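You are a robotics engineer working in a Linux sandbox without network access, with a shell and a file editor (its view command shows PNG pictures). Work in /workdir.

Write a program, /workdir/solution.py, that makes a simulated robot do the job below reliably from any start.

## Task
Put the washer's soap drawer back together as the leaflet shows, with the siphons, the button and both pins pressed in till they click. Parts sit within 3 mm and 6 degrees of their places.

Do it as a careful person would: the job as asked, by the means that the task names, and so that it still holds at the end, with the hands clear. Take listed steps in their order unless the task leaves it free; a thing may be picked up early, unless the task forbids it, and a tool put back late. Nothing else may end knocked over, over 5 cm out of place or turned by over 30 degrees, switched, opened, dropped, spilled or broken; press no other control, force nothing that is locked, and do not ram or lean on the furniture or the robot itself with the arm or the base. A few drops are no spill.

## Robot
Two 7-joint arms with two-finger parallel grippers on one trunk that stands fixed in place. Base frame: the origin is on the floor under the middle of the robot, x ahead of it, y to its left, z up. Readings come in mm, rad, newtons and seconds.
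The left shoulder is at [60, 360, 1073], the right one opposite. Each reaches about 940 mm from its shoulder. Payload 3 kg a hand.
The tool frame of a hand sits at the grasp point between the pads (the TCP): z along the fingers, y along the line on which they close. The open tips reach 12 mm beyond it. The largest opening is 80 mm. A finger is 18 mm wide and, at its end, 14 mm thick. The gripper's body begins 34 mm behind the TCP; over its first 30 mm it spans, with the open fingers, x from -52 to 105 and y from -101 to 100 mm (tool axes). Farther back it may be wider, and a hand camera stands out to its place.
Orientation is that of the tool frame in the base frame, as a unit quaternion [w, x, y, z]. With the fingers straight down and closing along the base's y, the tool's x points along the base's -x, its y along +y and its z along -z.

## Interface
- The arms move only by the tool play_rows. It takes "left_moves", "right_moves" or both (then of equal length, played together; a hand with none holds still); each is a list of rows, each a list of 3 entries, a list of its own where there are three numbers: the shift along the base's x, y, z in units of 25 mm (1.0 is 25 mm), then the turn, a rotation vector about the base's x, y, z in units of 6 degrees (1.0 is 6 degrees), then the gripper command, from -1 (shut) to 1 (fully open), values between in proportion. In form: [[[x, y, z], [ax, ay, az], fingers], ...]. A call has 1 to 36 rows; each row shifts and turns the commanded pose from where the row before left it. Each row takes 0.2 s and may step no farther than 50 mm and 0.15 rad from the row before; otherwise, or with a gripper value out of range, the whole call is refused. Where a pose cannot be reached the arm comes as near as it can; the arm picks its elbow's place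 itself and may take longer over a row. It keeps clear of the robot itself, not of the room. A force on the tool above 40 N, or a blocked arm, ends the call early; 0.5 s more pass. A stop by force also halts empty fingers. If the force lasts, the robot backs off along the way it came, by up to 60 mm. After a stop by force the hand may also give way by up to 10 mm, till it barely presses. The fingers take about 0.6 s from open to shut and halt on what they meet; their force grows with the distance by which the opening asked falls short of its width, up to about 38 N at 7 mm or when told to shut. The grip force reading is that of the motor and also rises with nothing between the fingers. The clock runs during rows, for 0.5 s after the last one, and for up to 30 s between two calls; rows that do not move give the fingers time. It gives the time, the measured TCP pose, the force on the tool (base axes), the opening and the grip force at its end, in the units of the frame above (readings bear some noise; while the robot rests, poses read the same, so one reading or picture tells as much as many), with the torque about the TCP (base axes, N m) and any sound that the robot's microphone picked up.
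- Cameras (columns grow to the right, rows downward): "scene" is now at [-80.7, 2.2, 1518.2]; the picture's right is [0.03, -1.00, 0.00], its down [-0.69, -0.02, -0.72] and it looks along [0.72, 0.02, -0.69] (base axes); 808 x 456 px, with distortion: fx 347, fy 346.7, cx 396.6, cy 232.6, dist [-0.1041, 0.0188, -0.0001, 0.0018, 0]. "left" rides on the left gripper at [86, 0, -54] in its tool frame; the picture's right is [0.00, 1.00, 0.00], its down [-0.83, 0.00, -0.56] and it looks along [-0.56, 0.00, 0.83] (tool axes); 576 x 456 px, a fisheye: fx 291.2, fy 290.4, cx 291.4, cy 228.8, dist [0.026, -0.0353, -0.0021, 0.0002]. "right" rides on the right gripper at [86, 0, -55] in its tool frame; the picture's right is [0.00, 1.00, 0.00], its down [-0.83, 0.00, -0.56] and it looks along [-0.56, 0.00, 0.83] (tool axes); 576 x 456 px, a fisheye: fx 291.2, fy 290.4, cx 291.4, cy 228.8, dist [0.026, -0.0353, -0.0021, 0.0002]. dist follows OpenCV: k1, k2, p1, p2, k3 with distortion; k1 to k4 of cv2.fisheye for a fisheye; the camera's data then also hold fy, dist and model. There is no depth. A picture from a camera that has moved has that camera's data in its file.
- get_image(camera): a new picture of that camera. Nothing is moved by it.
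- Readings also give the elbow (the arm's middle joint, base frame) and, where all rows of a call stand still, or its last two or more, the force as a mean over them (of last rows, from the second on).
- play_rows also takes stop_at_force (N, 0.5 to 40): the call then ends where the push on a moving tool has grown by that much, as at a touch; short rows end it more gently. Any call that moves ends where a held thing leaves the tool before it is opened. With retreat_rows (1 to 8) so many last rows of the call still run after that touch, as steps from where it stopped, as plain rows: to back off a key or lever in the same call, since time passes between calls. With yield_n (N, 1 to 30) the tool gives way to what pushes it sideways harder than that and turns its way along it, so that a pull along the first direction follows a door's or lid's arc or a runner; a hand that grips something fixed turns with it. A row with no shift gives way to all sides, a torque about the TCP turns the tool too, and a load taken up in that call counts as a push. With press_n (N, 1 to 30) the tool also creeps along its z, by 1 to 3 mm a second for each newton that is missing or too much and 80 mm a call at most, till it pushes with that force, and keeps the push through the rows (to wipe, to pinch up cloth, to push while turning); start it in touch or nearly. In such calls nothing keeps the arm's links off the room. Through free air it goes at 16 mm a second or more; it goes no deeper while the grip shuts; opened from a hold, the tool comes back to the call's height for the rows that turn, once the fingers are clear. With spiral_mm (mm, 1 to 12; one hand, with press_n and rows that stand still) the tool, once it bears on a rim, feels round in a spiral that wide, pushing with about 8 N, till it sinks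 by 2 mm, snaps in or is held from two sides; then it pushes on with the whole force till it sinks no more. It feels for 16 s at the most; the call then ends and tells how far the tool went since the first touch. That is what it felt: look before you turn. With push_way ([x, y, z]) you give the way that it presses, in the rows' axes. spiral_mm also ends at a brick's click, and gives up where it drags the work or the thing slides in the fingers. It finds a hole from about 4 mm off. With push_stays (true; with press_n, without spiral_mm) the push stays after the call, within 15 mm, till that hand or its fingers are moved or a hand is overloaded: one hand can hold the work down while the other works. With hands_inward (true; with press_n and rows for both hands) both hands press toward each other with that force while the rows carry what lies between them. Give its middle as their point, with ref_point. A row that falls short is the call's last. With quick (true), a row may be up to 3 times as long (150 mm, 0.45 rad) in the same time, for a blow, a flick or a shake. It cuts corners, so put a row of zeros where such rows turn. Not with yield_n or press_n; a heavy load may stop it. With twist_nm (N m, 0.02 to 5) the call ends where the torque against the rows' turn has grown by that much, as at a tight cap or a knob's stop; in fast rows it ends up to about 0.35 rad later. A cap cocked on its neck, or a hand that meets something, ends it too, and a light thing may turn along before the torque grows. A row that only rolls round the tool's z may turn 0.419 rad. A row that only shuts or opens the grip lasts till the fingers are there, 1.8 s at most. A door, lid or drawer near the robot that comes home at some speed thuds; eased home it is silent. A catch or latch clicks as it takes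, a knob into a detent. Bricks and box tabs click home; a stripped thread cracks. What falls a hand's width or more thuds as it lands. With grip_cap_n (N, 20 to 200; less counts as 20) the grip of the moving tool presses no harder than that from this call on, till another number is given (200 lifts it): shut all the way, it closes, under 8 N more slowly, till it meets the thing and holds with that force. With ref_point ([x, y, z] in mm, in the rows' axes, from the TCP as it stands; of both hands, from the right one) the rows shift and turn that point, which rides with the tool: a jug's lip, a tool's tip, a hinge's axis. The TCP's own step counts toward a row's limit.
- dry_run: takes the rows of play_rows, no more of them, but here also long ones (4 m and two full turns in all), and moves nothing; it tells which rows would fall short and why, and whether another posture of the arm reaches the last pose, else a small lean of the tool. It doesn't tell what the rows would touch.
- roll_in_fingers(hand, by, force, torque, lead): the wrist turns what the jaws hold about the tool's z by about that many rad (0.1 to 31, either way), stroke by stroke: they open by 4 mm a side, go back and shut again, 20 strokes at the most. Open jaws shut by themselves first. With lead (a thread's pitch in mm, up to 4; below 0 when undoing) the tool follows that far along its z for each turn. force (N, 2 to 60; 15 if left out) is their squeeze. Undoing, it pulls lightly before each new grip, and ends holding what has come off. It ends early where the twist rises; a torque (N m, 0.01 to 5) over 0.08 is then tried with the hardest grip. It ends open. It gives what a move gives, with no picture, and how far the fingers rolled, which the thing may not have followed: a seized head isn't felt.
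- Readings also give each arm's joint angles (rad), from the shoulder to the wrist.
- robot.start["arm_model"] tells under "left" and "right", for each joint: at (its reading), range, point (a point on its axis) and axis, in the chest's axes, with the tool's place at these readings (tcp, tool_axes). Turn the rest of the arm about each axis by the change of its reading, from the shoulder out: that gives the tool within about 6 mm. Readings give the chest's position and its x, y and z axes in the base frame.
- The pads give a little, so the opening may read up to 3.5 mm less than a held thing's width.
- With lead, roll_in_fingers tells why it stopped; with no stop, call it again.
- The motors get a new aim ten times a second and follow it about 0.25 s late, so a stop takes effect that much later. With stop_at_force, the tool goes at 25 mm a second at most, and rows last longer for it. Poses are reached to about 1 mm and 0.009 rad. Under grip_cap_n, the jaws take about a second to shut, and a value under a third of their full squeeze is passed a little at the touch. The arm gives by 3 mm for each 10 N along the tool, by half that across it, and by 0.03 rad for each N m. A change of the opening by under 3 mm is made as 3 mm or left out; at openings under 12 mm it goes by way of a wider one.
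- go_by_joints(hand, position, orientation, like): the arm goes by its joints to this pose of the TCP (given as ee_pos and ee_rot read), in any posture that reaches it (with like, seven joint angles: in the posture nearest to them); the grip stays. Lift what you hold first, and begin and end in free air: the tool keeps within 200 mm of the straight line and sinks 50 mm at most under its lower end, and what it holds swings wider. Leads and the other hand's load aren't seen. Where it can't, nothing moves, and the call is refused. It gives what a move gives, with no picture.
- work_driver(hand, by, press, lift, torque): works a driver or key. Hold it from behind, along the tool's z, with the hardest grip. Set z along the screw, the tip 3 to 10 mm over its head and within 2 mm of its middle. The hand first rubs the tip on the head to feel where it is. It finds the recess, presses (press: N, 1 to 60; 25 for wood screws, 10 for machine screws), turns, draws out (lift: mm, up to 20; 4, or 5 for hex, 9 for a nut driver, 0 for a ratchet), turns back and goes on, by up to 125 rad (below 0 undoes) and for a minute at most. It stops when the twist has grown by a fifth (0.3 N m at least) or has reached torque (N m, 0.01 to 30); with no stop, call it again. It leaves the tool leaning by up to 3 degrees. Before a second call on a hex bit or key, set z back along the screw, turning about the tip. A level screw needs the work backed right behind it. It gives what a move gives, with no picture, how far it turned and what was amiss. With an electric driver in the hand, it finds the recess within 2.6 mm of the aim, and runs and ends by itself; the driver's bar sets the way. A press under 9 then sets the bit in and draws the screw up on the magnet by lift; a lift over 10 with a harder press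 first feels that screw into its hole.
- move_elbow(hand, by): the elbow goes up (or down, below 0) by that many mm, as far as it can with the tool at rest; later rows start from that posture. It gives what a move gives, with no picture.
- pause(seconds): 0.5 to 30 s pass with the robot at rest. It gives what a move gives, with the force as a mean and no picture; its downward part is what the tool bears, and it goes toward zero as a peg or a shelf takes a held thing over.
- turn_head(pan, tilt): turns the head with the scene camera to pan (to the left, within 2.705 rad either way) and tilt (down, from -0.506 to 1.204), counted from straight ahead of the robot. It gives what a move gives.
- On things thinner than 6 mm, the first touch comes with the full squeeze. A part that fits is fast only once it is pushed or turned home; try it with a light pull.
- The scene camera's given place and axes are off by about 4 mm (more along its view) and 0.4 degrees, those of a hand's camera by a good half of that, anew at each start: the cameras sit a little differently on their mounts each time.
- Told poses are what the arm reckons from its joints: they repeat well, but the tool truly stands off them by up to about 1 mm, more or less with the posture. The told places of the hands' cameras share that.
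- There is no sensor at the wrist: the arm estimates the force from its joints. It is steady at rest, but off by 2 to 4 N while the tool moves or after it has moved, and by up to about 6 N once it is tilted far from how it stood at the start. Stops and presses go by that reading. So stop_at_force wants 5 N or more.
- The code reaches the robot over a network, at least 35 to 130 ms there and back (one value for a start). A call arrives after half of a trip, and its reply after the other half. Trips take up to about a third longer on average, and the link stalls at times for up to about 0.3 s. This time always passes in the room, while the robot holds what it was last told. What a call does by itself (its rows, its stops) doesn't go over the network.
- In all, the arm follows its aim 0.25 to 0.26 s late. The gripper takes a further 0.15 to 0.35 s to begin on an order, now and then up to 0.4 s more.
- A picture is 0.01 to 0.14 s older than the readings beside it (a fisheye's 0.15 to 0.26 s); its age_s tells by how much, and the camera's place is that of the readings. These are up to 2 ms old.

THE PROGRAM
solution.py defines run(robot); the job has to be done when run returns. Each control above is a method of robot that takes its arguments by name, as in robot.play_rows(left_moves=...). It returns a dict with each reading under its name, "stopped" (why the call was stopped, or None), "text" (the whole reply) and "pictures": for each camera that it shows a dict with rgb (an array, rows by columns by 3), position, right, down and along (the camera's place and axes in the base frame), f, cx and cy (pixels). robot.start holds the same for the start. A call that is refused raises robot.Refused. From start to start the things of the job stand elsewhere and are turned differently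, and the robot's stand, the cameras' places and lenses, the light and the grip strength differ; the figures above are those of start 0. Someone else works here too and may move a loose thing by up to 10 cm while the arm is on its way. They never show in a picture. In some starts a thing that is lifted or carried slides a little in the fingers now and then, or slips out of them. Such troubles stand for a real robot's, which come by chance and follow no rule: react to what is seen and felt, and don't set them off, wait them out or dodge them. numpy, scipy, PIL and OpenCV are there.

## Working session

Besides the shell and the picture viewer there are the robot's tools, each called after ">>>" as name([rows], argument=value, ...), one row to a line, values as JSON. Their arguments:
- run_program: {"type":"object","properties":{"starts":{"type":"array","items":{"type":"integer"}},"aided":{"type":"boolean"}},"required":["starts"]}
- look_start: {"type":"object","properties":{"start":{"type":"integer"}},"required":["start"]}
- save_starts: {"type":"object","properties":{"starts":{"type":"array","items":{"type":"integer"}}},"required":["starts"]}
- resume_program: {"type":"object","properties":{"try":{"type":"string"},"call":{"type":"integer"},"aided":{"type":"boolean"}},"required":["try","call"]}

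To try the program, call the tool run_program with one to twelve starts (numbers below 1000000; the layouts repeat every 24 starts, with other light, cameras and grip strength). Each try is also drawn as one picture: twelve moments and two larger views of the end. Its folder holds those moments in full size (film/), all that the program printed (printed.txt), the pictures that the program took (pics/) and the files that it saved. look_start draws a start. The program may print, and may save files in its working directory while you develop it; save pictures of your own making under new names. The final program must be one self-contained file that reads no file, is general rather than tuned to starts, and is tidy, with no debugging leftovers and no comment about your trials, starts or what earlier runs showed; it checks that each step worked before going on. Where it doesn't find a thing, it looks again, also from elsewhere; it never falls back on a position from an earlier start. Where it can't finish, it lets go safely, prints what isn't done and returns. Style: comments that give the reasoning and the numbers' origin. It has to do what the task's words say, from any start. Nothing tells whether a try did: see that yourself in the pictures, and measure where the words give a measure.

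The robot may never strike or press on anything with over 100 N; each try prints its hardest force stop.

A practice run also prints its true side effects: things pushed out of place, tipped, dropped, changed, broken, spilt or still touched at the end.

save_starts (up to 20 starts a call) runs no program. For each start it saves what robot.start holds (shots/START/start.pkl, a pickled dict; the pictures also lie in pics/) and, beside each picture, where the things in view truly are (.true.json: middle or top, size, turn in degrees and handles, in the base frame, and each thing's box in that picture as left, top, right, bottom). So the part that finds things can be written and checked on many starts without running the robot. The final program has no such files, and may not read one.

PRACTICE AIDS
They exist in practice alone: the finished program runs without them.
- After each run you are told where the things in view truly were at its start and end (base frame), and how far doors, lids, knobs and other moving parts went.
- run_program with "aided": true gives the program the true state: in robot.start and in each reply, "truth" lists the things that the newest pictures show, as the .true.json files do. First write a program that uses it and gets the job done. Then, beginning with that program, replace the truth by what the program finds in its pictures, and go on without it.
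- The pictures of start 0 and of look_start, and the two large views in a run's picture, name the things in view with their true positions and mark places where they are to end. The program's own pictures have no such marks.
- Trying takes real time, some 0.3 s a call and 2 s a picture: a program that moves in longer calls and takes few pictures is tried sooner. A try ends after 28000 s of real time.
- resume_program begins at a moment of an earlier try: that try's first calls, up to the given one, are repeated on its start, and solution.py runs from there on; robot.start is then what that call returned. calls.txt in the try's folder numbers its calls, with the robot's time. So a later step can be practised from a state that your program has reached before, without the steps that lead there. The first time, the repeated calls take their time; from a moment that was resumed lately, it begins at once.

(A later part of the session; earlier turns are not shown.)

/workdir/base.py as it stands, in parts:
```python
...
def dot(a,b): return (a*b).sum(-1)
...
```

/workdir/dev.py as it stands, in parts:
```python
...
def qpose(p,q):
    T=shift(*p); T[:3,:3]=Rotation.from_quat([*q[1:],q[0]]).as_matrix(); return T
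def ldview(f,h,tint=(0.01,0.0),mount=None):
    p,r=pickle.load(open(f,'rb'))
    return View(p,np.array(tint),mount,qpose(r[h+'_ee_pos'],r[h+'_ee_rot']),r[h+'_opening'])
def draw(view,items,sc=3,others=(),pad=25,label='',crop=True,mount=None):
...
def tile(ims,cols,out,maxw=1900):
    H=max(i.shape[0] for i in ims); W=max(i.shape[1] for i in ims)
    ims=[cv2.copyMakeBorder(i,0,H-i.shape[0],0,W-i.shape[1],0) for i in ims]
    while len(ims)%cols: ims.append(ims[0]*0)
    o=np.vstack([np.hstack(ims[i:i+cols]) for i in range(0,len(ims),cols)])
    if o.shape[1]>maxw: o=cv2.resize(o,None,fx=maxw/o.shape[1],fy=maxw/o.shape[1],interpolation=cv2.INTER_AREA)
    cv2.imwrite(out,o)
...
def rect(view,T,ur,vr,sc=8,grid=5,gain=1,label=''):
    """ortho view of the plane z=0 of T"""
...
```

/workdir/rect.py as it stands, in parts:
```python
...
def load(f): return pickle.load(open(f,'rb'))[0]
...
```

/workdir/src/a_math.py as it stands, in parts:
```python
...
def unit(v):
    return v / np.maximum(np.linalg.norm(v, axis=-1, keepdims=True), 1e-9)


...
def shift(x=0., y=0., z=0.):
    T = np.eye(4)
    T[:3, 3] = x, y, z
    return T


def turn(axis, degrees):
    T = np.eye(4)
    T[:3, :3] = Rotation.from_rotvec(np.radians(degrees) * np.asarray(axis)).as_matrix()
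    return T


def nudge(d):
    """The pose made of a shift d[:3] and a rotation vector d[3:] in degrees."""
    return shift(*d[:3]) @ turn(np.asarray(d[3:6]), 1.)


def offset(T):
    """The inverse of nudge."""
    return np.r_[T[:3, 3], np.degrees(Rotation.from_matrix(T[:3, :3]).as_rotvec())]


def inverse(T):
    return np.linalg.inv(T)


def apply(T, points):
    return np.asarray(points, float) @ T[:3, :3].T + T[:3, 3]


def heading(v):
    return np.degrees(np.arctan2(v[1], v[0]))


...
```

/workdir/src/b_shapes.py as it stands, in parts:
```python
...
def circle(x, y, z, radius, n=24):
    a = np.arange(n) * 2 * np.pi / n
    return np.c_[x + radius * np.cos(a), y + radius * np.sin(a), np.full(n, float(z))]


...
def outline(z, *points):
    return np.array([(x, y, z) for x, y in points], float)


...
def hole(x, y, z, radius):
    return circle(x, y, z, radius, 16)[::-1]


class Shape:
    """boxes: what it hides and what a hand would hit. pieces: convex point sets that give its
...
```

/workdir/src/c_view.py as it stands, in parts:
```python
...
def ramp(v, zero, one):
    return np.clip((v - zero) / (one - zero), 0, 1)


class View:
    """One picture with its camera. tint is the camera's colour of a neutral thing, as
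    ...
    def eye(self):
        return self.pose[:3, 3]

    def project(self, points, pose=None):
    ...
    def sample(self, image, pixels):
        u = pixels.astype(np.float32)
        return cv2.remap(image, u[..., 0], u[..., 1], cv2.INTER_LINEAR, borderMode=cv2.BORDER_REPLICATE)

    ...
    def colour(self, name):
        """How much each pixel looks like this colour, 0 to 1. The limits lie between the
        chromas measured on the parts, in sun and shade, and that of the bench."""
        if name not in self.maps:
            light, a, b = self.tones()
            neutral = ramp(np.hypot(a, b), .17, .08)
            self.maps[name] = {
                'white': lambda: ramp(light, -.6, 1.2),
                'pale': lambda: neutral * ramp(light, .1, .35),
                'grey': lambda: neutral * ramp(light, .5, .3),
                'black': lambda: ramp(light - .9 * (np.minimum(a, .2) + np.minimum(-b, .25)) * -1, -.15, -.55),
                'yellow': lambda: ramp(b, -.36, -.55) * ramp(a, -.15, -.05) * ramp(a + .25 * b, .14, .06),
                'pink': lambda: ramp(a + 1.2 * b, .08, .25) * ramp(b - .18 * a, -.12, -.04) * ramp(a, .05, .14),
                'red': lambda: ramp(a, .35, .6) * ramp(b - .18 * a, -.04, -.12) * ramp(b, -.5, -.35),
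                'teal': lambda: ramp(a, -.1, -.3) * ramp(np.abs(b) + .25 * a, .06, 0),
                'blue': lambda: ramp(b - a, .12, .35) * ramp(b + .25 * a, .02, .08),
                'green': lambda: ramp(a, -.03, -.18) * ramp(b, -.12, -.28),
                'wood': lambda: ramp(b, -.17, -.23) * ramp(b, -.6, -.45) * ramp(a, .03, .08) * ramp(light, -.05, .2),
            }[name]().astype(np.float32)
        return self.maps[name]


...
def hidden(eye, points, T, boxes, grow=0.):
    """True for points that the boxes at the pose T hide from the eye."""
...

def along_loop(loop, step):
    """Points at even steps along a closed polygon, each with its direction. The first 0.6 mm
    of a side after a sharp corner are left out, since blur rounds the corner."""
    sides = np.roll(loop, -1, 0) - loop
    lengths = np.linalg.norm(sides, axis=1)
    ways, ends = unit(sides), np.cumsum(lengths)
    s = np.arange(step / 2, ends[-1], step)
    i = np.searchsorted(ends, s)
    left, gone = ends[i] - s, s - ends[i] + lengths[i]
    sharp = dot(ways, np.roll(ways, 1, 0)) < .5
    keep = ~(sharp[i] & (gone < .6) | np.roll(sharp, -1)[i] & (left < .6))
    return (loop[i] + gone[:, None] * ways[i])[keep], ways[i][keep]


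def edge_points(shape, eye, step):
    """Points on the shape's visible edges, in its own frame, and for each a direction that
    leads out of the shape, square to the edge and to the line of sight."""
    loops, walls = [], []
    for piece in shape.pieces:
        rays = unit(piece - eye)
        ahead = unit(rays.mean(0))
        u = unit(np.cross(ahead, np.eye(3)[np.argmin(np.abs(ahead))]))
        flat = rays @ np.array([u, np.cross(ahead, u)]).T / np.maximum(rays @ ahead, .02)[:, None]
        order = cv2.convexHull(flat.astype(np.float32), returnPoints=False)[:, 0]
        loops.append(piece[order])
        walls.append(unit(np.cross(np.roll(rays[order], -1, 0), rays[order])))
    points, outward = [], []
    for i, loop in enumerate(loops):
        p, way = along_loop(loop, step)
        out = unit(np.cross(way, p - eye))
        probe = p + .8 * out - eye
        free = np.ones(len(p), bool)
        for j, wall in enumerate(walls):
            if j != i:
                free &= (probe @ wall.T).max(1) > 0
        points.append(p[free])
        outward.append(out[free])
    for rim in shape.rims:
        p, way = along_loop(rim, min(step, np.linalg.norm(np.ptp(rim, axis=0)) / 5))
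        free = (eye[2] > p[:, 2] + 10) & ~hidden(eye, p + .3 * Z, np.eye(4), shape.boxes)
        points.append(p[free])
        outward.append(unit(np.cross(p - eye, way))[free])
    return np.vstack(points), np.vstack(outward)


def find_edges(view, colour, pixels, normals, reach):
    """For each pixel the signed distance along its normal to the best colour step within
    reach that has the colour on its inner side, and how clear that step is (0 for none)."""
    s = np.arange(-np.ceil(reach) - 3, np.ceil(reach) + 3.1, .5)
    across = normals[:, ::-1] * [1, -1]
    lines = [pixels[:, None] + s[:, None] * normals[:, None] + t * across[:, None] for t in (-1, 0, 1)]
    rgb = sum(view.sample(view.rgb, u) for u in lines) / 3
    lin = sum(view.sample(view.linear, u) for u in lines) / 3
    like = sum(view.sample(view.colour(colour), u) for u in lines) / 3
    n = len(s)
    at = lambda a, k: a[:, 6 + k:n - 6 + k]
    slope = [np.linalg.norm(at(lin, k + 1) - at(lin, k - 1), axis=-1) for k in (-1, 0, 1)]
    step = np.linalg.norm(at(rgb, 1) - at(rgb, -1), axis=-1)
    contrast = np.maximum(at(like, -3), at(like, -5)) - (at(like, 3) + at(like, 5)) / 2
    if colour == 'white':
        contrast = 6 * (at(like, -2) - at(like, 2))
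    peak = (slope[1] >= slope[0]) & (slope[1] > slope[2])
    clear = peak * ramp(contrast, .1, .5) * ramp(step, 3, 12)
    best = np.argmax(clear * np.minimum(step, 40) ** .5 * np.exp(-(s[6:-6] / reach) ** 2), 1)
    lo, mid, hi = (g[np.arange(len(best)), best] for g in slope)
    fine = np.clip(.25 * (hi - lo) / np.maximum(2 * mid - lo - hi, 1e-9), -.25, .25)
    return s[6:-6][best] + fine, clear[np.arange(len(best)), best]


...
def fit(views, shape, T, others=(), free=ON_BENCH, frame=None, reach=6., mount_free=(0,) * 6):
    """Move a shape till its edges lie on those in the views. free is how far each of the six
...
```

View /workdir/tmp/a.png

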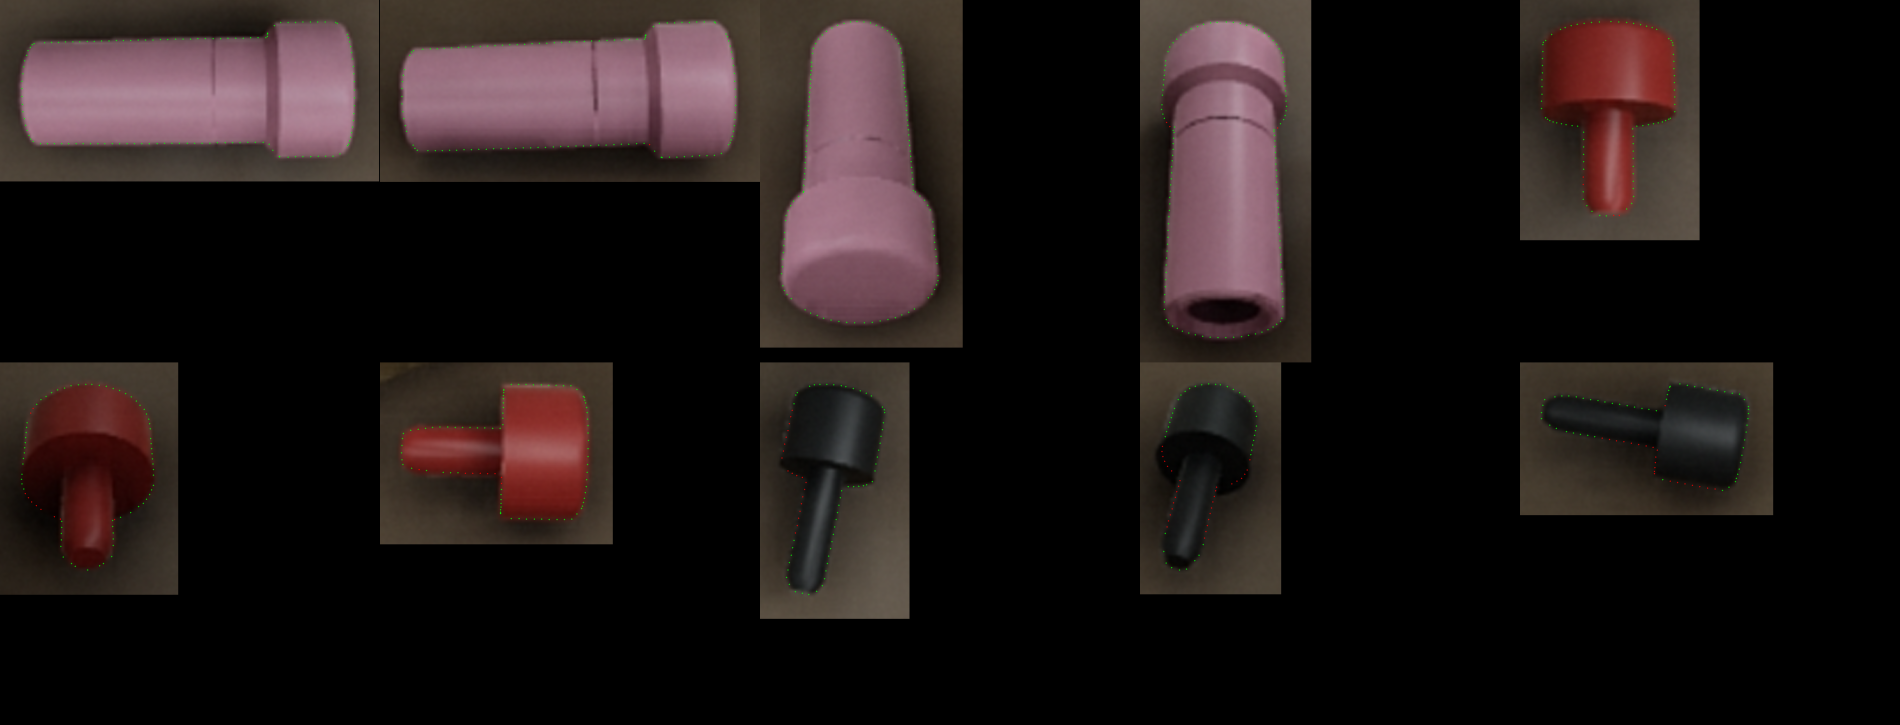

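```bash
cd /workdir && cat > t6.py <<'EOF'
from dev import *
M,B=pickle.load(open('tmp/m15l.pkl','rb'))
D='runs/007_start15/'
MR=nudge([-.75,.25,-.15,.05,.04,0])
ims=[]
for f,h,m in (('cover0','left',M),('sip0','right',MR)):
    v=ldview(D+f+'.pkl',h,mount=m); print(v.opening,offset(inverse(v.tool)@v.told))
    P=np.eye(4); P[:3,:3]=np.array([[0,1,0],[0,0,1],[1,0,0]]).T; P[0,3]=9
    for ur in ((-72,-28),(28,72)):
        ims.append(rect(v,v.tool@P,ur,(-32,18),14,gain=1.8))
tile(ims,2,'tmp/a.png')
EOF
python t6.py; cat runs/008_start15/printed.txt | tail -25
```

```text
80.0 [ 84.76  -1.   -54.14 -26.79 -26.82  87.03]
80.0 [ 85.46   0.87 -54.32 -26.8  -26.81  87.09]
(0, 0, -10) off [0.7 0.5 0.3] [-0.21 -0.15  0.  ] [1.7, -0.2, 1.5]
(0, 0, 0) off [0.6 0.5 0.2] [-0.21 -0.15  0.  ] [1.5, -0.2, 1.4]
(0, 0, 22) off [0.7 0.5 0. ] [-0.21 -0.15  0.  ] [1.4, 0.0, -1.1]
(-1.5, 0, 0) off [0.3 0.2 0.2] [-0.17 -0.38 -0.  ] [1.8, 1.6, -0.4]
(0, 0, 0) off [0.3 0.2 0.2] [-0.17 -0.38 -0.  ] [1.9, 1.5, -0.3]
(20, 20, 0) off [0.9 0.4 0.4] [-0.19 -0.27 -0.  ] [0.1, 0.1, 0.1]
(-20, -20, 0) off [ 0.7  1.1 -0.6] [-0.17 -0.38 -0.  ] [1.7, -0.4, 0.6]
(0, 0, 0) off [ 0.7  0.7 -0.2] [-0.17 -0.38 -0.  ] [0.9, -0.6, 0.1]
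off [0.8 0.  0.4] [-0.17 -0.38 -0.  ] [1.0, 0.0, 2.3] None
off [ 0.4  0.4 -0.2] [-0.19 -0.27 -0.  ] [0.8, -0.9, 0.3] None
off [0.6 0.5 0.6] [-0.17 -0.38 -0.11] [1.4, 0.7, 3.0] None
off [ 0.6  0.5 -0.1] [-0.17 -0.38 -0.  ] [0.8, -1.2, -0.6] None
grip 58.0 35.3 [-1.2, -0.1, 3.4]
lift 58.0 [0.9, -0.7, -4.0] [-0.01, 0.16, -0.06]
pin 4.8 36.1 [1.1, -1.5, 1.3] [ 476.9 -167.8  752.6]
4.8
[-0.552, 0.691, 1.162, 2.321, 0.559, 0.171, -1.71]
[0.105, 0.133, 0.351, 2.328, 1.203, 0.703, -2.101]
40 [-0.03  0.44 -0.4 ] []
25 [-0.24  0.28  0.46] []
18 [ 0.5   0.   -0.66] []
14 [-0.67 -0.19  0.69] []
B 14.6 [3.5, 1.0, 1.2] []
14.6 []
14.6
```

View /workdir/tmp/a.png

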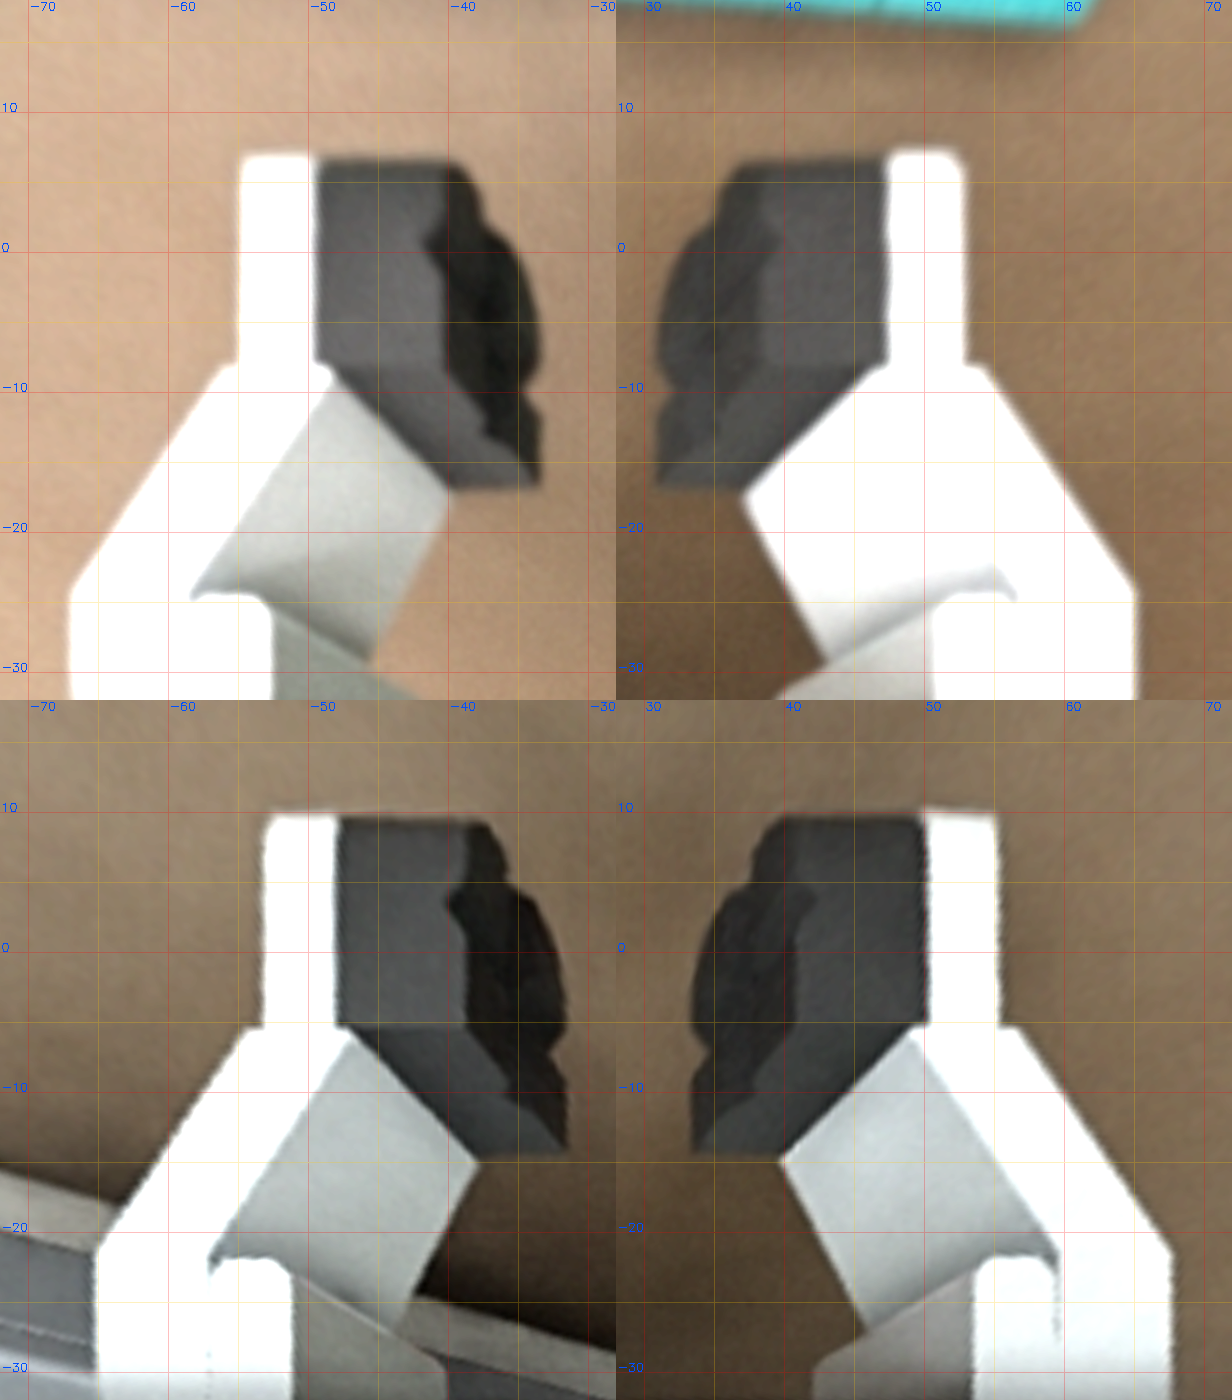

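```bash
cd /workdir && cat > t7.py <<'EOF'
from dev import *
P=np.eye(4); P[:3,:3]=np.array([[0,1,0],[0,0,1],[1,0,0]]).T; P[0,3]=9
res=[];acc=0;ims=[]
for s in range(24):
    st=pickle.load(open(f'shots/{s}/start.pkl','rb'))
    for h in ('left','right'):
        v=View(st['pictures'][h],np.zeros(2),None,qpose(st[h+'_ee_pos'],st[h+'_ee_rot']),st[h+'_opening'])
        def prof(p0,p1,n=401):
            pts=np.linspace(p0,p1,n); px=v.project(apply(v.tool,pts)); return pts,v.sample(v.linear,px[None])[0].mean(-1)
        out=[]
        for sg in (1,-1):
            pts,g=prof([9,sg*44,1],[9,sg*56,1]); d=np.gradient(cv2.GaussianBlur(g[None],(0,0),5)[0]); i=np.argmax(d); y=pts[i,1]
            pts,g=prof([9,y+sg*2.7,2],[9,y+sg*2.7,17]); d=np.gradient(cv2.GaussianBlur(g[None],(0,0),5)[0]); i=np.argmin(d); z=pts[i,2]
            out+=[y,z]
        c=offset(inverse(v.tool)@v.told)
        res.append(((out[0]+out[2])/2,out[0]-out[2],(out[1]+out[3])/2,out[1]-out[3],*c[:3],st[h+'_opening']))
        if s<8: print(s,h,np.array(res[-1]))
res=np.array(res); print(np.median(res,0),res.std(0)); print(np.median(res[::2],0),np.median(res[1::2],0)); print(np.corrcoef(res.T))
EOF
python t7.py
```

```text
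0 left [  0.18 100.54  11.09  -6.79  84.3   -0.5  -53.8   80.1 ]
0 right [  0.3  103.66  13.59   3.15  86.31   0.06 -54.23  80.1 ]
1 left [ -1.92 103.6   12.61  -0.22  85.69  -0.87 -54.07  79.9 ]
1 right [  1.73 100.75  11.36   4.39  85.59   0.59 -54.27  79.9 ]
2 left [ -1.59  97.6   14.36  -2.96  85.2    0.73 -53.7   80.1 ]
2 right [  0.24  98.86  10.94  -0.04  86.    -0.6  -54.3   80.1 ]
3 left [  0.69  98.38  13.72  -3.49  85.1    0.8  -53.9   80.  ]
3 right [ -1.95 100.78  10.94   1.84  86.2   -0.5  -54.3   80.  ]
4 left [ -2.14 102.25   7.55   4.12  84.6   -0.57 -53.7   79.9 ]
4 right [  2.71 103.39  11.99   9.11  86.5    0.8  -54.    79.9 ]
5 left [  1.56 100.36  14.09   0.71  87.     0.2  -53.7   80.  ]
5 right [  5.13  98.8    7.55  -4.12  84.9    0.   -54.1   80.  ]
6 left [  1.27  95.77  12.11   2.81  86.     0.9  -53.9   80.1 ]
6 right [  2.09 104.77   9.37  -1.61  85.3   -0.7  -54.    80.1 ]
7 left [  0.46 101.11  11.06  -4.91  84.4   -0.43 -54.    80.  ]
7 right [  1.89  97.72   9.46   4.05  85.99   0.33 -54.27  80.  ]
[  0.7   99.53  10.94   0.62  85.65   0.05 -54.1   80.  ] [1.75 2.96 2.25 3.61 0.68 0.61 0.22 0.07]
[  0.06  98.32  11.07   0.09  85.35   0.25 -53.9   80.  ] [  1.42  99.91  10.44   2.1   86.     0.01 -54.25  80.  ]
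[[ 1.    0.07 -0.02 -0.3   0.15  0.34 -0.19 -0.05]
 [ 0.07  1.   -0.11  0.2   0.26 -0.07 -0.08 -0.14]
 [-0.02 -0.11  1.    0.02  0.27  0.15 -0.09 -0.06]
 [-0.3   0.2   0.02  1.    0.37 -0.08 -0.19 -0.18]
 [ 0.15  0.26  0.27  0.37  1.    0.18 -0.23  0.  ]
 [ 0.34 -0.07  0.15 -0.08  0.18  1.    0.    0.08]
 [-0.19 -0.08 -0.09 -0.19 -0.23  0.    1.    0.02]
 [-0.05 -0.14 -0.06 -0.18  0.    0.08  0.02  1.  ]]
```

```bash
cd /workdir && cat > t7.py <<'EOF'
from dev import *
P=np.eye(4); P[:3,:3]=np.array([[0,1,0],[0,0,1],[1,0,0]]).T; P[0,3]=9
ims=[]
for s in range(8):
    st=pickle.load(open(f'shots/{s}/start.pkl','rb'))
    for h in ('left','right'):
        v=View(st['pictures'][h],np.zeros(2),None,qpose(st[h+'_ee_pos'],st[h+'_ee_rot']),st[h+'_opening'])
        p=st['pictures'][h]
        ims.append(rect(v,v.tool@P,(-72,72),(-20,20),6,gain=1.3,label=f"{s}{h[0]} f={p['f']:.1f} {p['cx']:.1f} {p['cy']:.1f} {p['dist'][0]:.3f}"))
tile(ims,2,'tmp/a.png')
EOF
python t7.py
```

```text
(no output)
```

View /workdir/tmp/a.png

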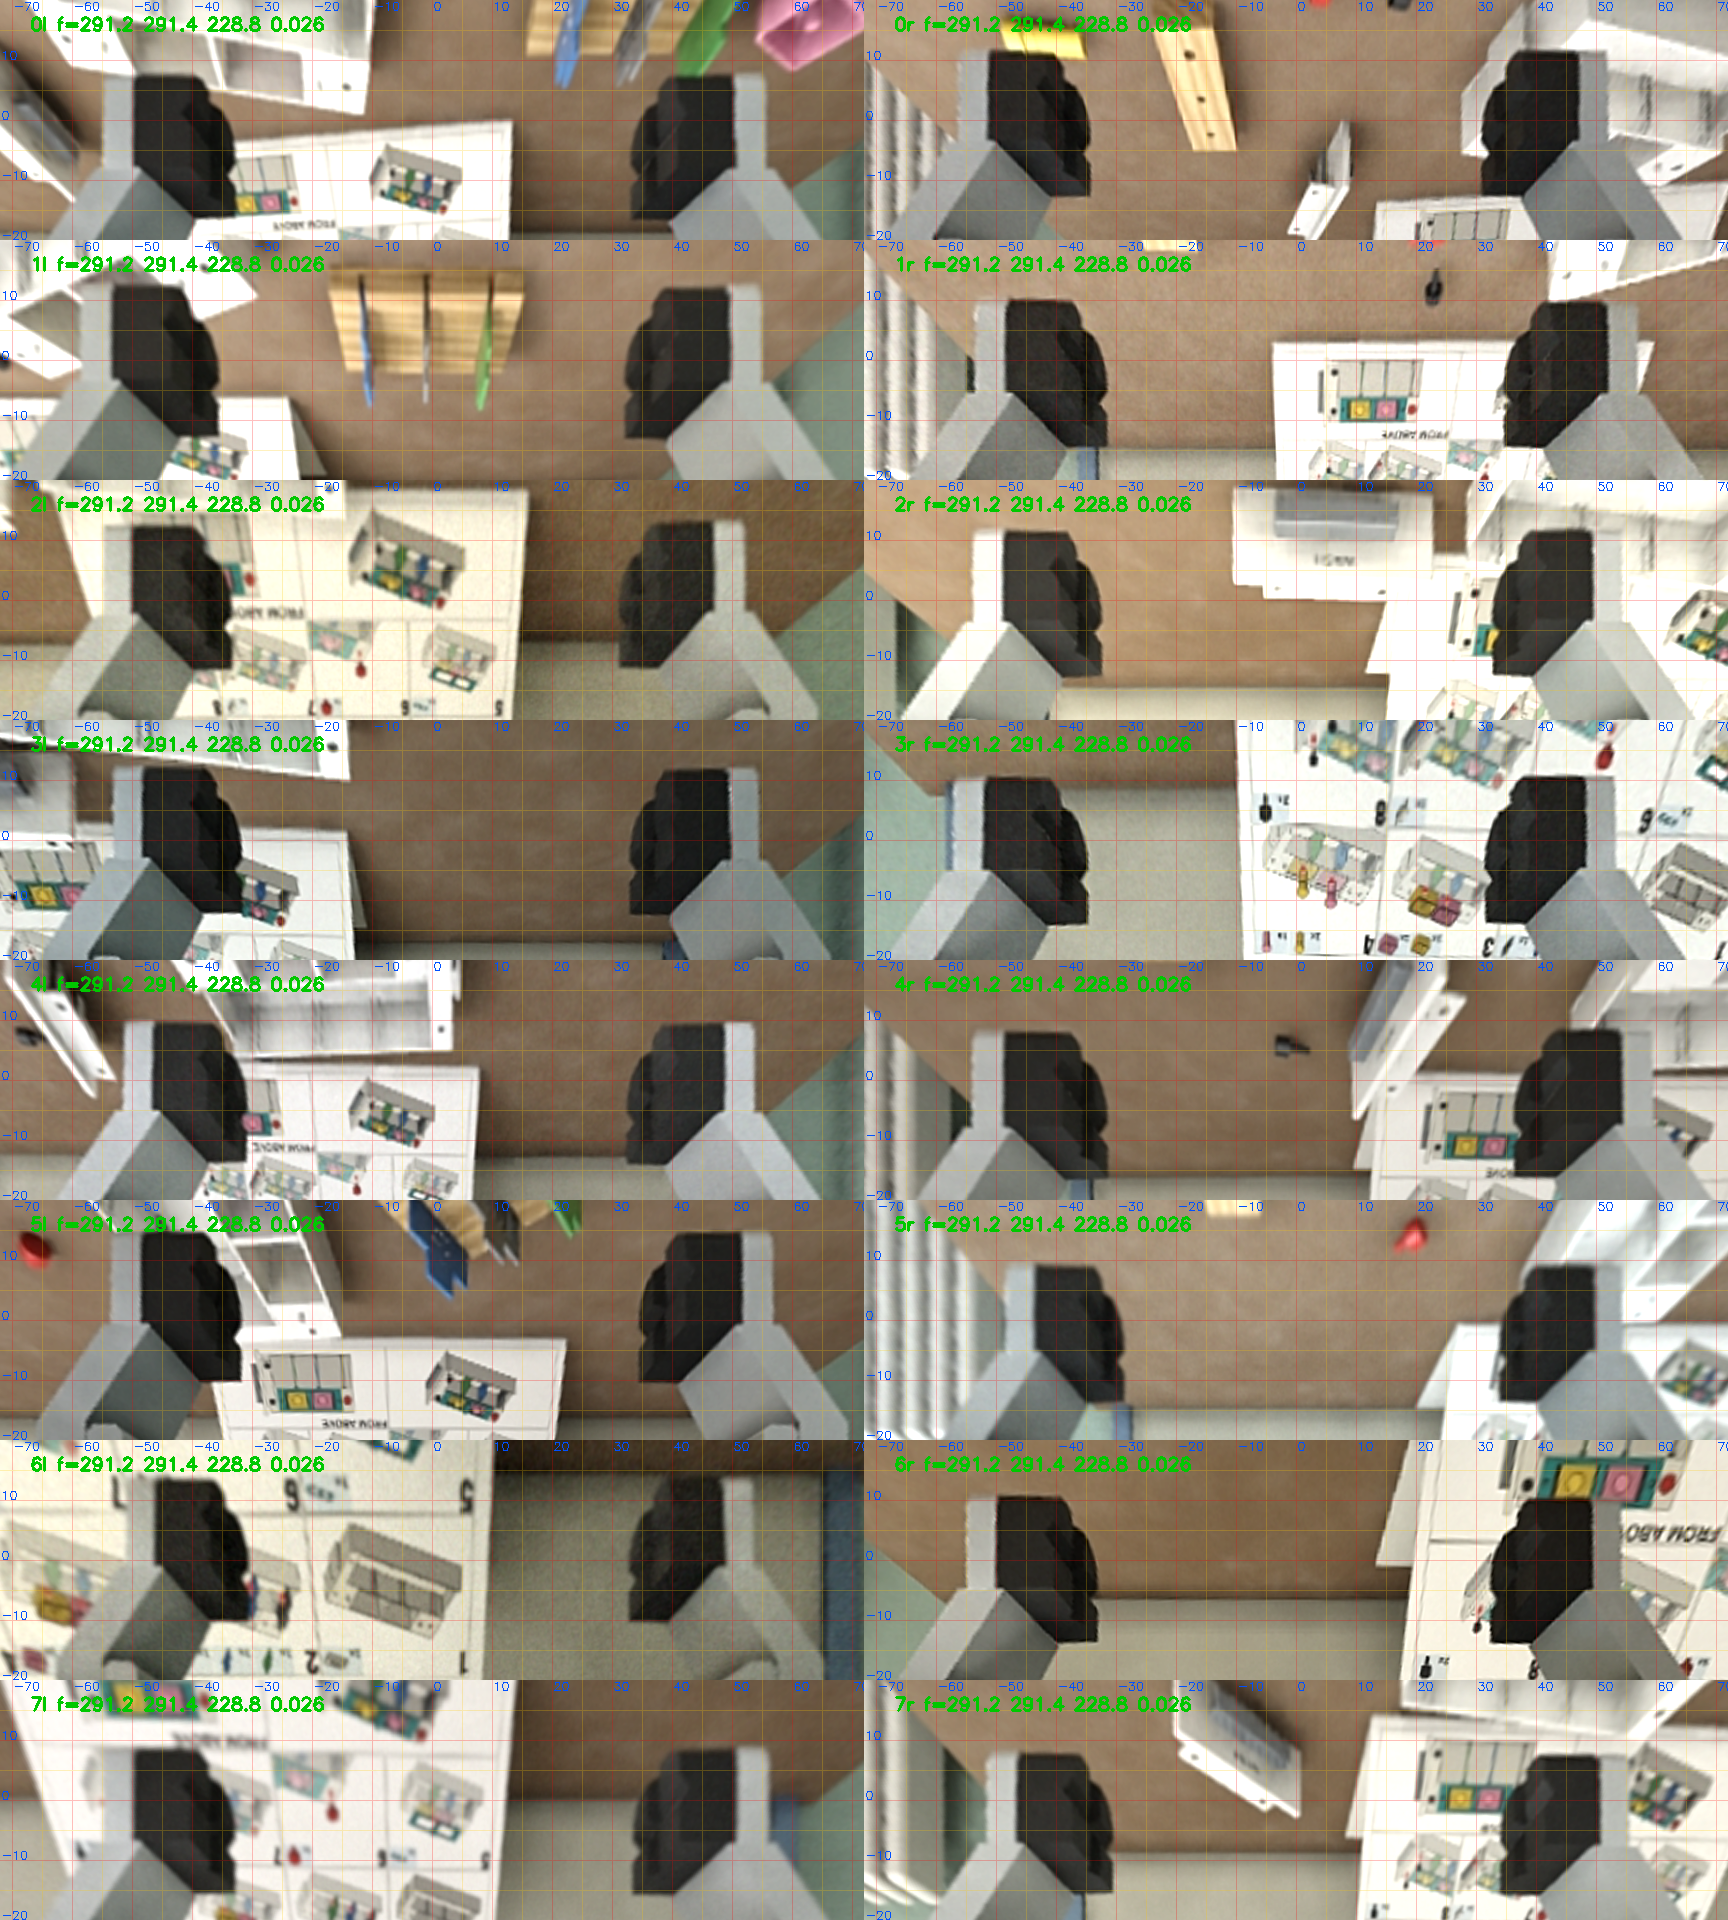

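```bash
cd /workdir && cat > t8.py <<'EOF'
from dev import *
D='runs/007_start15/'
for h,names in (('left',['block0','block3','block5','cupp0','cupy1','cover0','cover2','body0','body1','body2','body3','tongue0','tongue2','hand0']),('right',['sip0','sip2','but0','pin1','hold0'])):
    for n in names:
        v=ldview(D+n+'.pkl',h); print(n,offset(inverse(v.tool)@v.told),v.picture.get('age_s'),offset(v.tool)[:3])
st=pickle.load(open('shots/15/start.pkl','rb'))
for h in ('left','right'):
    v=View(st['pictures'][h],np.zeros(2),None,qpose(st[h+'_ee_pos'],st[h+'_ee_rot']),st[h+'_opening']);print(offset(inverse(v.tool)@v.told))
print(st['pictures']['left'].keys()); print(st['text'][:1500])
EOF
python t8.py
```

```text
block0 [ 84.64   0.33 -53.72 -26.74 -26.78  87.05] 0.16 [760.5 364.  845.4]
block3 [ 84.75  -0.78 -53.89 -26.75 -26.8   87.  ] 0.167 [760.6 354.1 853.1]
block5 [ 85.03   0.46 -53.76 -26.91 -26.81  86.99] 0.169 [767.1 359.4 853.3]
cupp0 [ 84.33  -0.6  -54.57 -26.78 -26.72  87.09] 0.161 [517.6 277.8 795. ]
cupy1 [ 84.82  -0.88 -53.97 -26.8  -26.88  87.06] 0.183 [520.9 478.3 818.5]
cover0 [ 84.76  -1.   -54.14 -26.79 -26.82  87.03] 0.163 [550.8 138.7 789.3]
cover2 [ 84.55   1.18 -53.63 -26.8  -26.71  87.02] 0.17 [512.9 130.7 803. ]
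body0 [ 85.04  -1.06 -53.87 -26.79 -26.85  87.09] 0.185 [746.8 116.9 865.2]
body1 [ 84.38   0.18 -53.99 -26.89 -26.71  87.06] 0.166 [729.5 108.3 868.2]
body2 [ 86.22   1.18 -53.77 -26.8  -26.79  87.09] 0.182 [745.9 117.7 867. ]
body3 [ 86.65  -0.57 -53.93 -26.76 -26.75  87.07] 0.169 [728.3 101.2 867.5]
tongue0 [ 84.91   0.33 -53.43 -26.89 -26.76  87.04] 0.175 [695.  226.3 824.5]
tongue2 [ 84.91   0.76 -53.74 -26.84 -26.71  86.98] 0.155 [700.  233.9 831.4]
hand0 [ 85.74   0.67 -53.56 -26.84 -26.73  86.99] 0.168 [ 499.5   15.3 1031.3]
sip0 [ 85.46   0.87 -54.32 -26.8  -26.81  87.09] 0.197 [624.2 -74.7 779.1]
sip2 [ 84.94   0.27 -54.79 -26.7  -26.73  87.  ] 0.218 [583.2 -72.3 792.7]
but0 [ 86.15   0.29 -54.21 -26.76 -26.8   87.  ] 0.223 [ 679.8 -328.2  773.6]
pin1 [ 86.24   0.39 -54.27 -26.82 -26.77  87.06] 0.207 [ 502.7 -180.5  786.8]
hold0 [ 86.19   0.4  -54.03 -26.84 -26.81  87.  ] 0.2 [ 717.8 -250.2  824.8]
[ 84.9   -1.   -53.8  -26.78 -26.81  87.08]
[ 86.2    0.9  -54.1  -26.86 -26.85  87.06]
dict_keys(['position', 'right', 'down', 'along', 'f', 'cx', 'cy', 'fy', 'dist', 'model', 'age_s', 'rgb'])
t: 0.0
left_ee_pos: [558.2, 327.3, 1006.9]
left_ee_rot: [0.0, 0.0, 1.0, 0.0]
left_wrist_force: [0.0, 0.0, 0.0]
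left_ft_torque: [0.0, 0.0, 0.0]
left_opening: 80.0
left_finger_force: 0.1
left_joint angles: [0.023, -0.065, 0.042, 2.323, 0.003, 0.885, 0.063]
left_elbow: [121.9, 355.1, 1394.1]
right_ee_pos: [675.0, -139.5, 1076.0]
right_ee_rot: [0.0, 0.0, 1.0, 0.0]
right_wrist_force: [0.0, 0.0, 0.0]
right_ft_torque: [0.0, 0.0, 0.0]
right_opening: 80.0
right_finger_force: 0.0
right_joint angles: [0.271, 0.321, 0.086, 1.625, -0.03, 1.196, 0.363]
right_elbow: [229.1, -305.9, 1347.0]
chest position: [-0.2, 0.0, 1073.2]
chest axes: [[1.0, -0.0002, 0.0], [0.0002, 1.0, 0.0], [0.0, 0.0, 1.0]]
head pan, tilt: [0.14, 0.812]
```

```bash
cd /workdir && cat > t8.py <<'EOF'
from dev import *
D='runs/007_start15/'
for h,names in (('left',['block0','block3','block5','cupp0','cupy1','cover0','cover2','body0','body1','body2','body3','tongue0','tongue2','hand0']),('right',['sip0','sip1','sip2','sip3','but0','but1','but2','pin0','pin1','pin2','hold0'])):
    V=[ldview(D+n+'.pkl',h) for n in names]
    A=np.vstack([np.c_[v.tool[:3,:3],np.eye(3)] for v in V]); b=np.concatenate([v.eye-v.tool[:3,3] for v in V])
    x=np.linalg.lstsq(A,b,rcond=None)[0]; print(h,x)
    for n,v in zip(names,V): print(n,v.eye-apply(v.tool,[85.6,0,-54.2]),offset(v.tool)[:3],round(heading(-v.tool[:3,0])))
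for s in range(12):
    st=pickle.load(open(f'shots/{s}/start.pkl','rb'))
    print(s,*[np.array(st['pictures'][h]['position'])-apply(qpose(st[h+'_ee_pos'],st[h+'_ee_rot']),[85.6,0,-54.2]) for h in ('left','right')])
EOF
python t8.py
```

```text
left [ 85.62   0.02 -54.61   0.64  -0.96  -0.78]
block0 [ 0.82 -0.72 -0.29] [760.5 364.  845.4] -59
block3 [ 0.85 -0.78 -0.3 ] [760.6 354.1 853.1] 0
block5 [ 0.35 -0.65 -0.43] [767.1 359.4 853.3] -100
cupp0 [ 0.82 -1.15 -0.35] [517.6 277.8 795. ] -29
cupy1 [ 0.54 -1.03 -0.29] [520.9 478.3 818.5] -13
cover0 [ 0.71 -1.   -0.46] [550.8 138.7 789.3] 0
cover2 [ 1.12 -1.17 -0.46] [512.9 130.7 803. ] -93
body0 [ 0.7 -0.9 -0.5] [746.8 116.9 865.2] 16
body1 [ 0.5  -1.07 -0.41] [729.5 108.3 868.2] -74
body2 [ 0.88 -0.98 -0.48] [745.9 117.7 867. ] -164
body3 [ 0.57 -1.04 -0.3 ] [728.3 101.2 867.5] 90
tongue0 [ 0.56 -0.75 -0.55] [695.  226.3 824.5] -74
tongue2 [ 0.44 -1.01 -0.26] [700.  233.9 831.4] -110
hand0 [ 0.67 -0.46 -0.47] [ 499.5   15.3 1031.3] -90
right [ 85.53  -0.02 -54.39  -0.45   0.59  -0.01]
sip0 [-0.16  0.87  0.05] [624.2 -74.7 779.1] 22
sip1 [-0.44  0.54  0.2 ] [606.3 -81.  793.4] 22
sip2 [-0.47  0.46  0.66] [583.2 -72.3 792.7] 112
sip3 [-0.43  0.6   0.05] [ 596.6 -104.6  792.9] -68
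but0 [-0.26  0.51  0.23] [ 679.8 -328.2  773.6] -32
but1 [-0.43  0.52  0.32] [ 665.1 -317.6  789.3] -32
but2 [-0.22  0.71  0.08] [ 658.7 -290.8  789.6] 58
pin0 [-0.35  0.43 -0.06] [ 517.4 -187.   771.6] -24
pin1 [-0.43  0.62  0.  ] [ 502.7 -180.5  786.8] -24
pin2 [-0.39  0.66  0.21] [ 491.9 -153.7  787.4] 66
hold0 [-0.59  0.4   0.14] [ 717.8 -250.2  824.8] 0
0 [ 1.3 -0.5 -0.4] [-0.71  0.07  0.03]
1 [-0.09 -0.87 -0.13] [0.01 0.59 0.07]
2 [ 0.4   0.73 -0.5 ] [-0.4 -0.6  0.1]
3 [ 0.5  0.8 -0.3] [-0.6 -0.5  0.1]
4 [ 1.   -0.57 -0.5 ] [-0.9  0.8 -0.2]
5 [-1.4  0.2 -0.5] [ 0.7  0.  -0.1]
6 [-0.4  0.9 -0.3] [ 0.3 -0.7 -0.2]
7 [ 1.2  -0.43 -0.2 ] [-0.39  0.33  0.07]
8 [-0.8  0.5 -0.4] [ 0.5 -0.5  0.1]
9 [-0.5  0.8 -0.2] [ 0.7  -0.77 -0.1 ]
10 [ 0.4 -0.9 -0.3] [-0.5   0.19  0.1 ]
11 [ 0.7  -0.63 -0.3 ] [-0.4  0.3  0.2]
```

```bash
cd /workdir && python - <<'EOF'
s=open('src/c_view.py').read()
a=s.index('def along_loop'); b=s.index('def edge_points')
s=s[:a]+'''def along_line(line, step):
    """Points at even steps along a polyline, each with its direction. The 0.6 mm on either
    side of a sharp corner are left out, since blur rounds the corner."""
    sides = np.diff(line, axis=0)
    lengths = np.linalg.norm(sides, axis=1)
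    ways, ends = unit(sides), np.cumsum(lengths)
    s = np.arange(step / 2, ends[-1], step)
    i = np.searchsorted(ends, s)
    left, gone = ends[i] - s, s - ends[i] + lengths[i]
    sharp = dot(ways, np.roll(ways, 1, 0)) < .5
    keep = ~(sharp[i] & (gone < .6) | np.roll(sharp, -1)[i] & (left < .6))
    return (line[i] + gone[:, None] * ways[i])[keep], ways[i][keep]


'''+s[b:]
s=s.replace("loops.append(piece[order])","loops.append(piece[np.r_[order, order[0]]])").replace("along_loop(","along_line(")
s=s.replace("""        free = (eye[2] > p[:, 2] + 10) & ~hidden(eye, p + .3 * Z, np.eye(4), shape.boxes)""","""        free = ~hidden(eye, p + .3 * unit(eye - p) + .1 * Z, np.eye(4), shape.boxes, -.2)""")
open('src/c_view.py','w').write(s)
s=open('src/b_shapes.py').read()
s=s.replace("""    return np.array([(x, y, z) for x, y in points], float)""","""    return np.array([(x, y, z) for x, y in points + points[:1]], float)""")
s=s.replace("""    return circle(x, y, z, radius, 16)[::-1]""","""    return circle(x, y, z, radius, 16)[np.arange(0, -17, -1)]""")
open('src/b_shapes.py','w').write(s)
s=open('src/c_view.py').read()
s=s.replace("""                'white': lambda: ramp(light, -.6, 1.2),""","""                'white': lambda: ramp(light, -.6, 1.2),
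                'dark': lambda: ramp(light, .3, -1.5),""")
s=s.replace("""    if colour == 'white':""","""    if colour in ('white', 'dark'):""")
open('src/c_view.py','w').write(s)
EOF
cat > t9.py <<'EOF'
from dev import *
NOM=shift(85.55,0,-54.45)@turn(Y,-34.22)@turn(Z,90)
def pads(g,t=9.3,zt=10.5,zb=-4.5,t2=8,w=9,zf=-4.5):
    a=np.array([(w,g+.5,zt),(w,g+t,zt),(w,g+t,zb)]); b=np.array([(w-1,g+t2,zb),(-w,g+t2,zf),(-w,g+1,zf)])
    L=[a[::-1],b[::-1],a*[1,-1,1],b*[1,-1,1]]
    return Shape('dark',[(-1,1,-g,g,-1,1)],[],L)
V=[]
for s in range(24):
    st=pickle.load(open(f'shots/{s}/start.pkl','rb'))
    for h in ('left','right'):
        v=View(st['pictures'][h],np.zeros(2),None,qpose(st[h+'_ee_pos'],st[h+'_ee_rot']),st[h+'_opening']); 
        if s==0: print(offset(inverse(v.tool@NOM)@v.told))
        v.T=v.tool; v.tool=None; v.pose=v.T@NOM; V.append(v)
def run(p):
    R=[];F=[]
    for v in V:
        sh=pads(40,*p); v.pose=v.T@NOM
        f=fit([v],sh,v.T,free=(0,)*6,mount_free=(3,3,3,.05,.05,.3),reach=6); F.append(f); R.append(np.r_[offset(f.mount),f.share,f.med,f.grow])
    return np.array(R),F
if __name__=='__main__':
    R,F=run(()); print(R[:16]); print(R.mean(0),R.std(0))
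    ims=[]
    for v,f in list(zip(V,F))[:6]:
        v.pose=v.T@NOM@f.mount; ims.append(draw(v,[(pads(40),v.T)],3))
    tile(ims,2,'tmp/a.png')
EOF
python t9.py
```

```text
[-0.5   0.67  1.24 -0.    0.02  0.05]
[ 0.06 -0.75 -0.24 -0.05 -0.04  0.02]
[[-0.85 -0.34  5.72  0.   -0.   -0.04  1.    0.35  0.06]
 [ 2.1   0.12 -0.85 -0.    0.   -0.01  1.    0.27  0.01]
 [ 0.69  1.92  3.47 -0.   -0.   -0.17  0.99  0.21  0.02]
 [-1.35  0.19  2.75 -0.   -0.   -0.14  0.97  0.28  0.01]
 [ 2.73  0.92 -1.96 -0.    0.    0.15  1.    0.26 -0.  ]
 [-0.65  0.31 -0.88 -0.   -0.    0.02  0.99  0.23  0.  ]
 [-0.    0.75 -0.76 -0.   -0.   -0.17  0.96  0.24 -0.05]
 [ 1.38  0.04  1.89  0.    0.    0.02  1.    0.27  0.03]
 [-1.78 -1.06 -0.66  0.   -0.   -0.23  1.    0.31  0.02]
 [-1.7  -1.01  6.35  0.    0.    0.15  1.    0.33  0.09]
 [-1.5   1.34 -1.6  -0.   -0.   -0.05  1.    0.27 -0.02]
 [-3.21 -1.56 -2.95 -0.   -0.    0.07  1.    0.28  0.01]
 [-0.36  0.34 -5.49 -0.   -0.   -0.03  0.97  0.32 -0.01]
 [-0.43  0.3   1.63 -0.   -0.   -0.14  1.    0.3   0.01]
 [-0.94  0.36  4.96 -0.   -0.   -0.11  1.    0.31  0.08]
 [-1.52 -2.25  1.39  0.   -0.   -0.05  1.    0.24  0.05]]
[-0.19 -0.36  0.67 -0.   -0.   -0.01  0.99  0.28  0.03] [1.45 1.12 2.79 0.   0.   0.13 0.02 0.05 0.04]
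```

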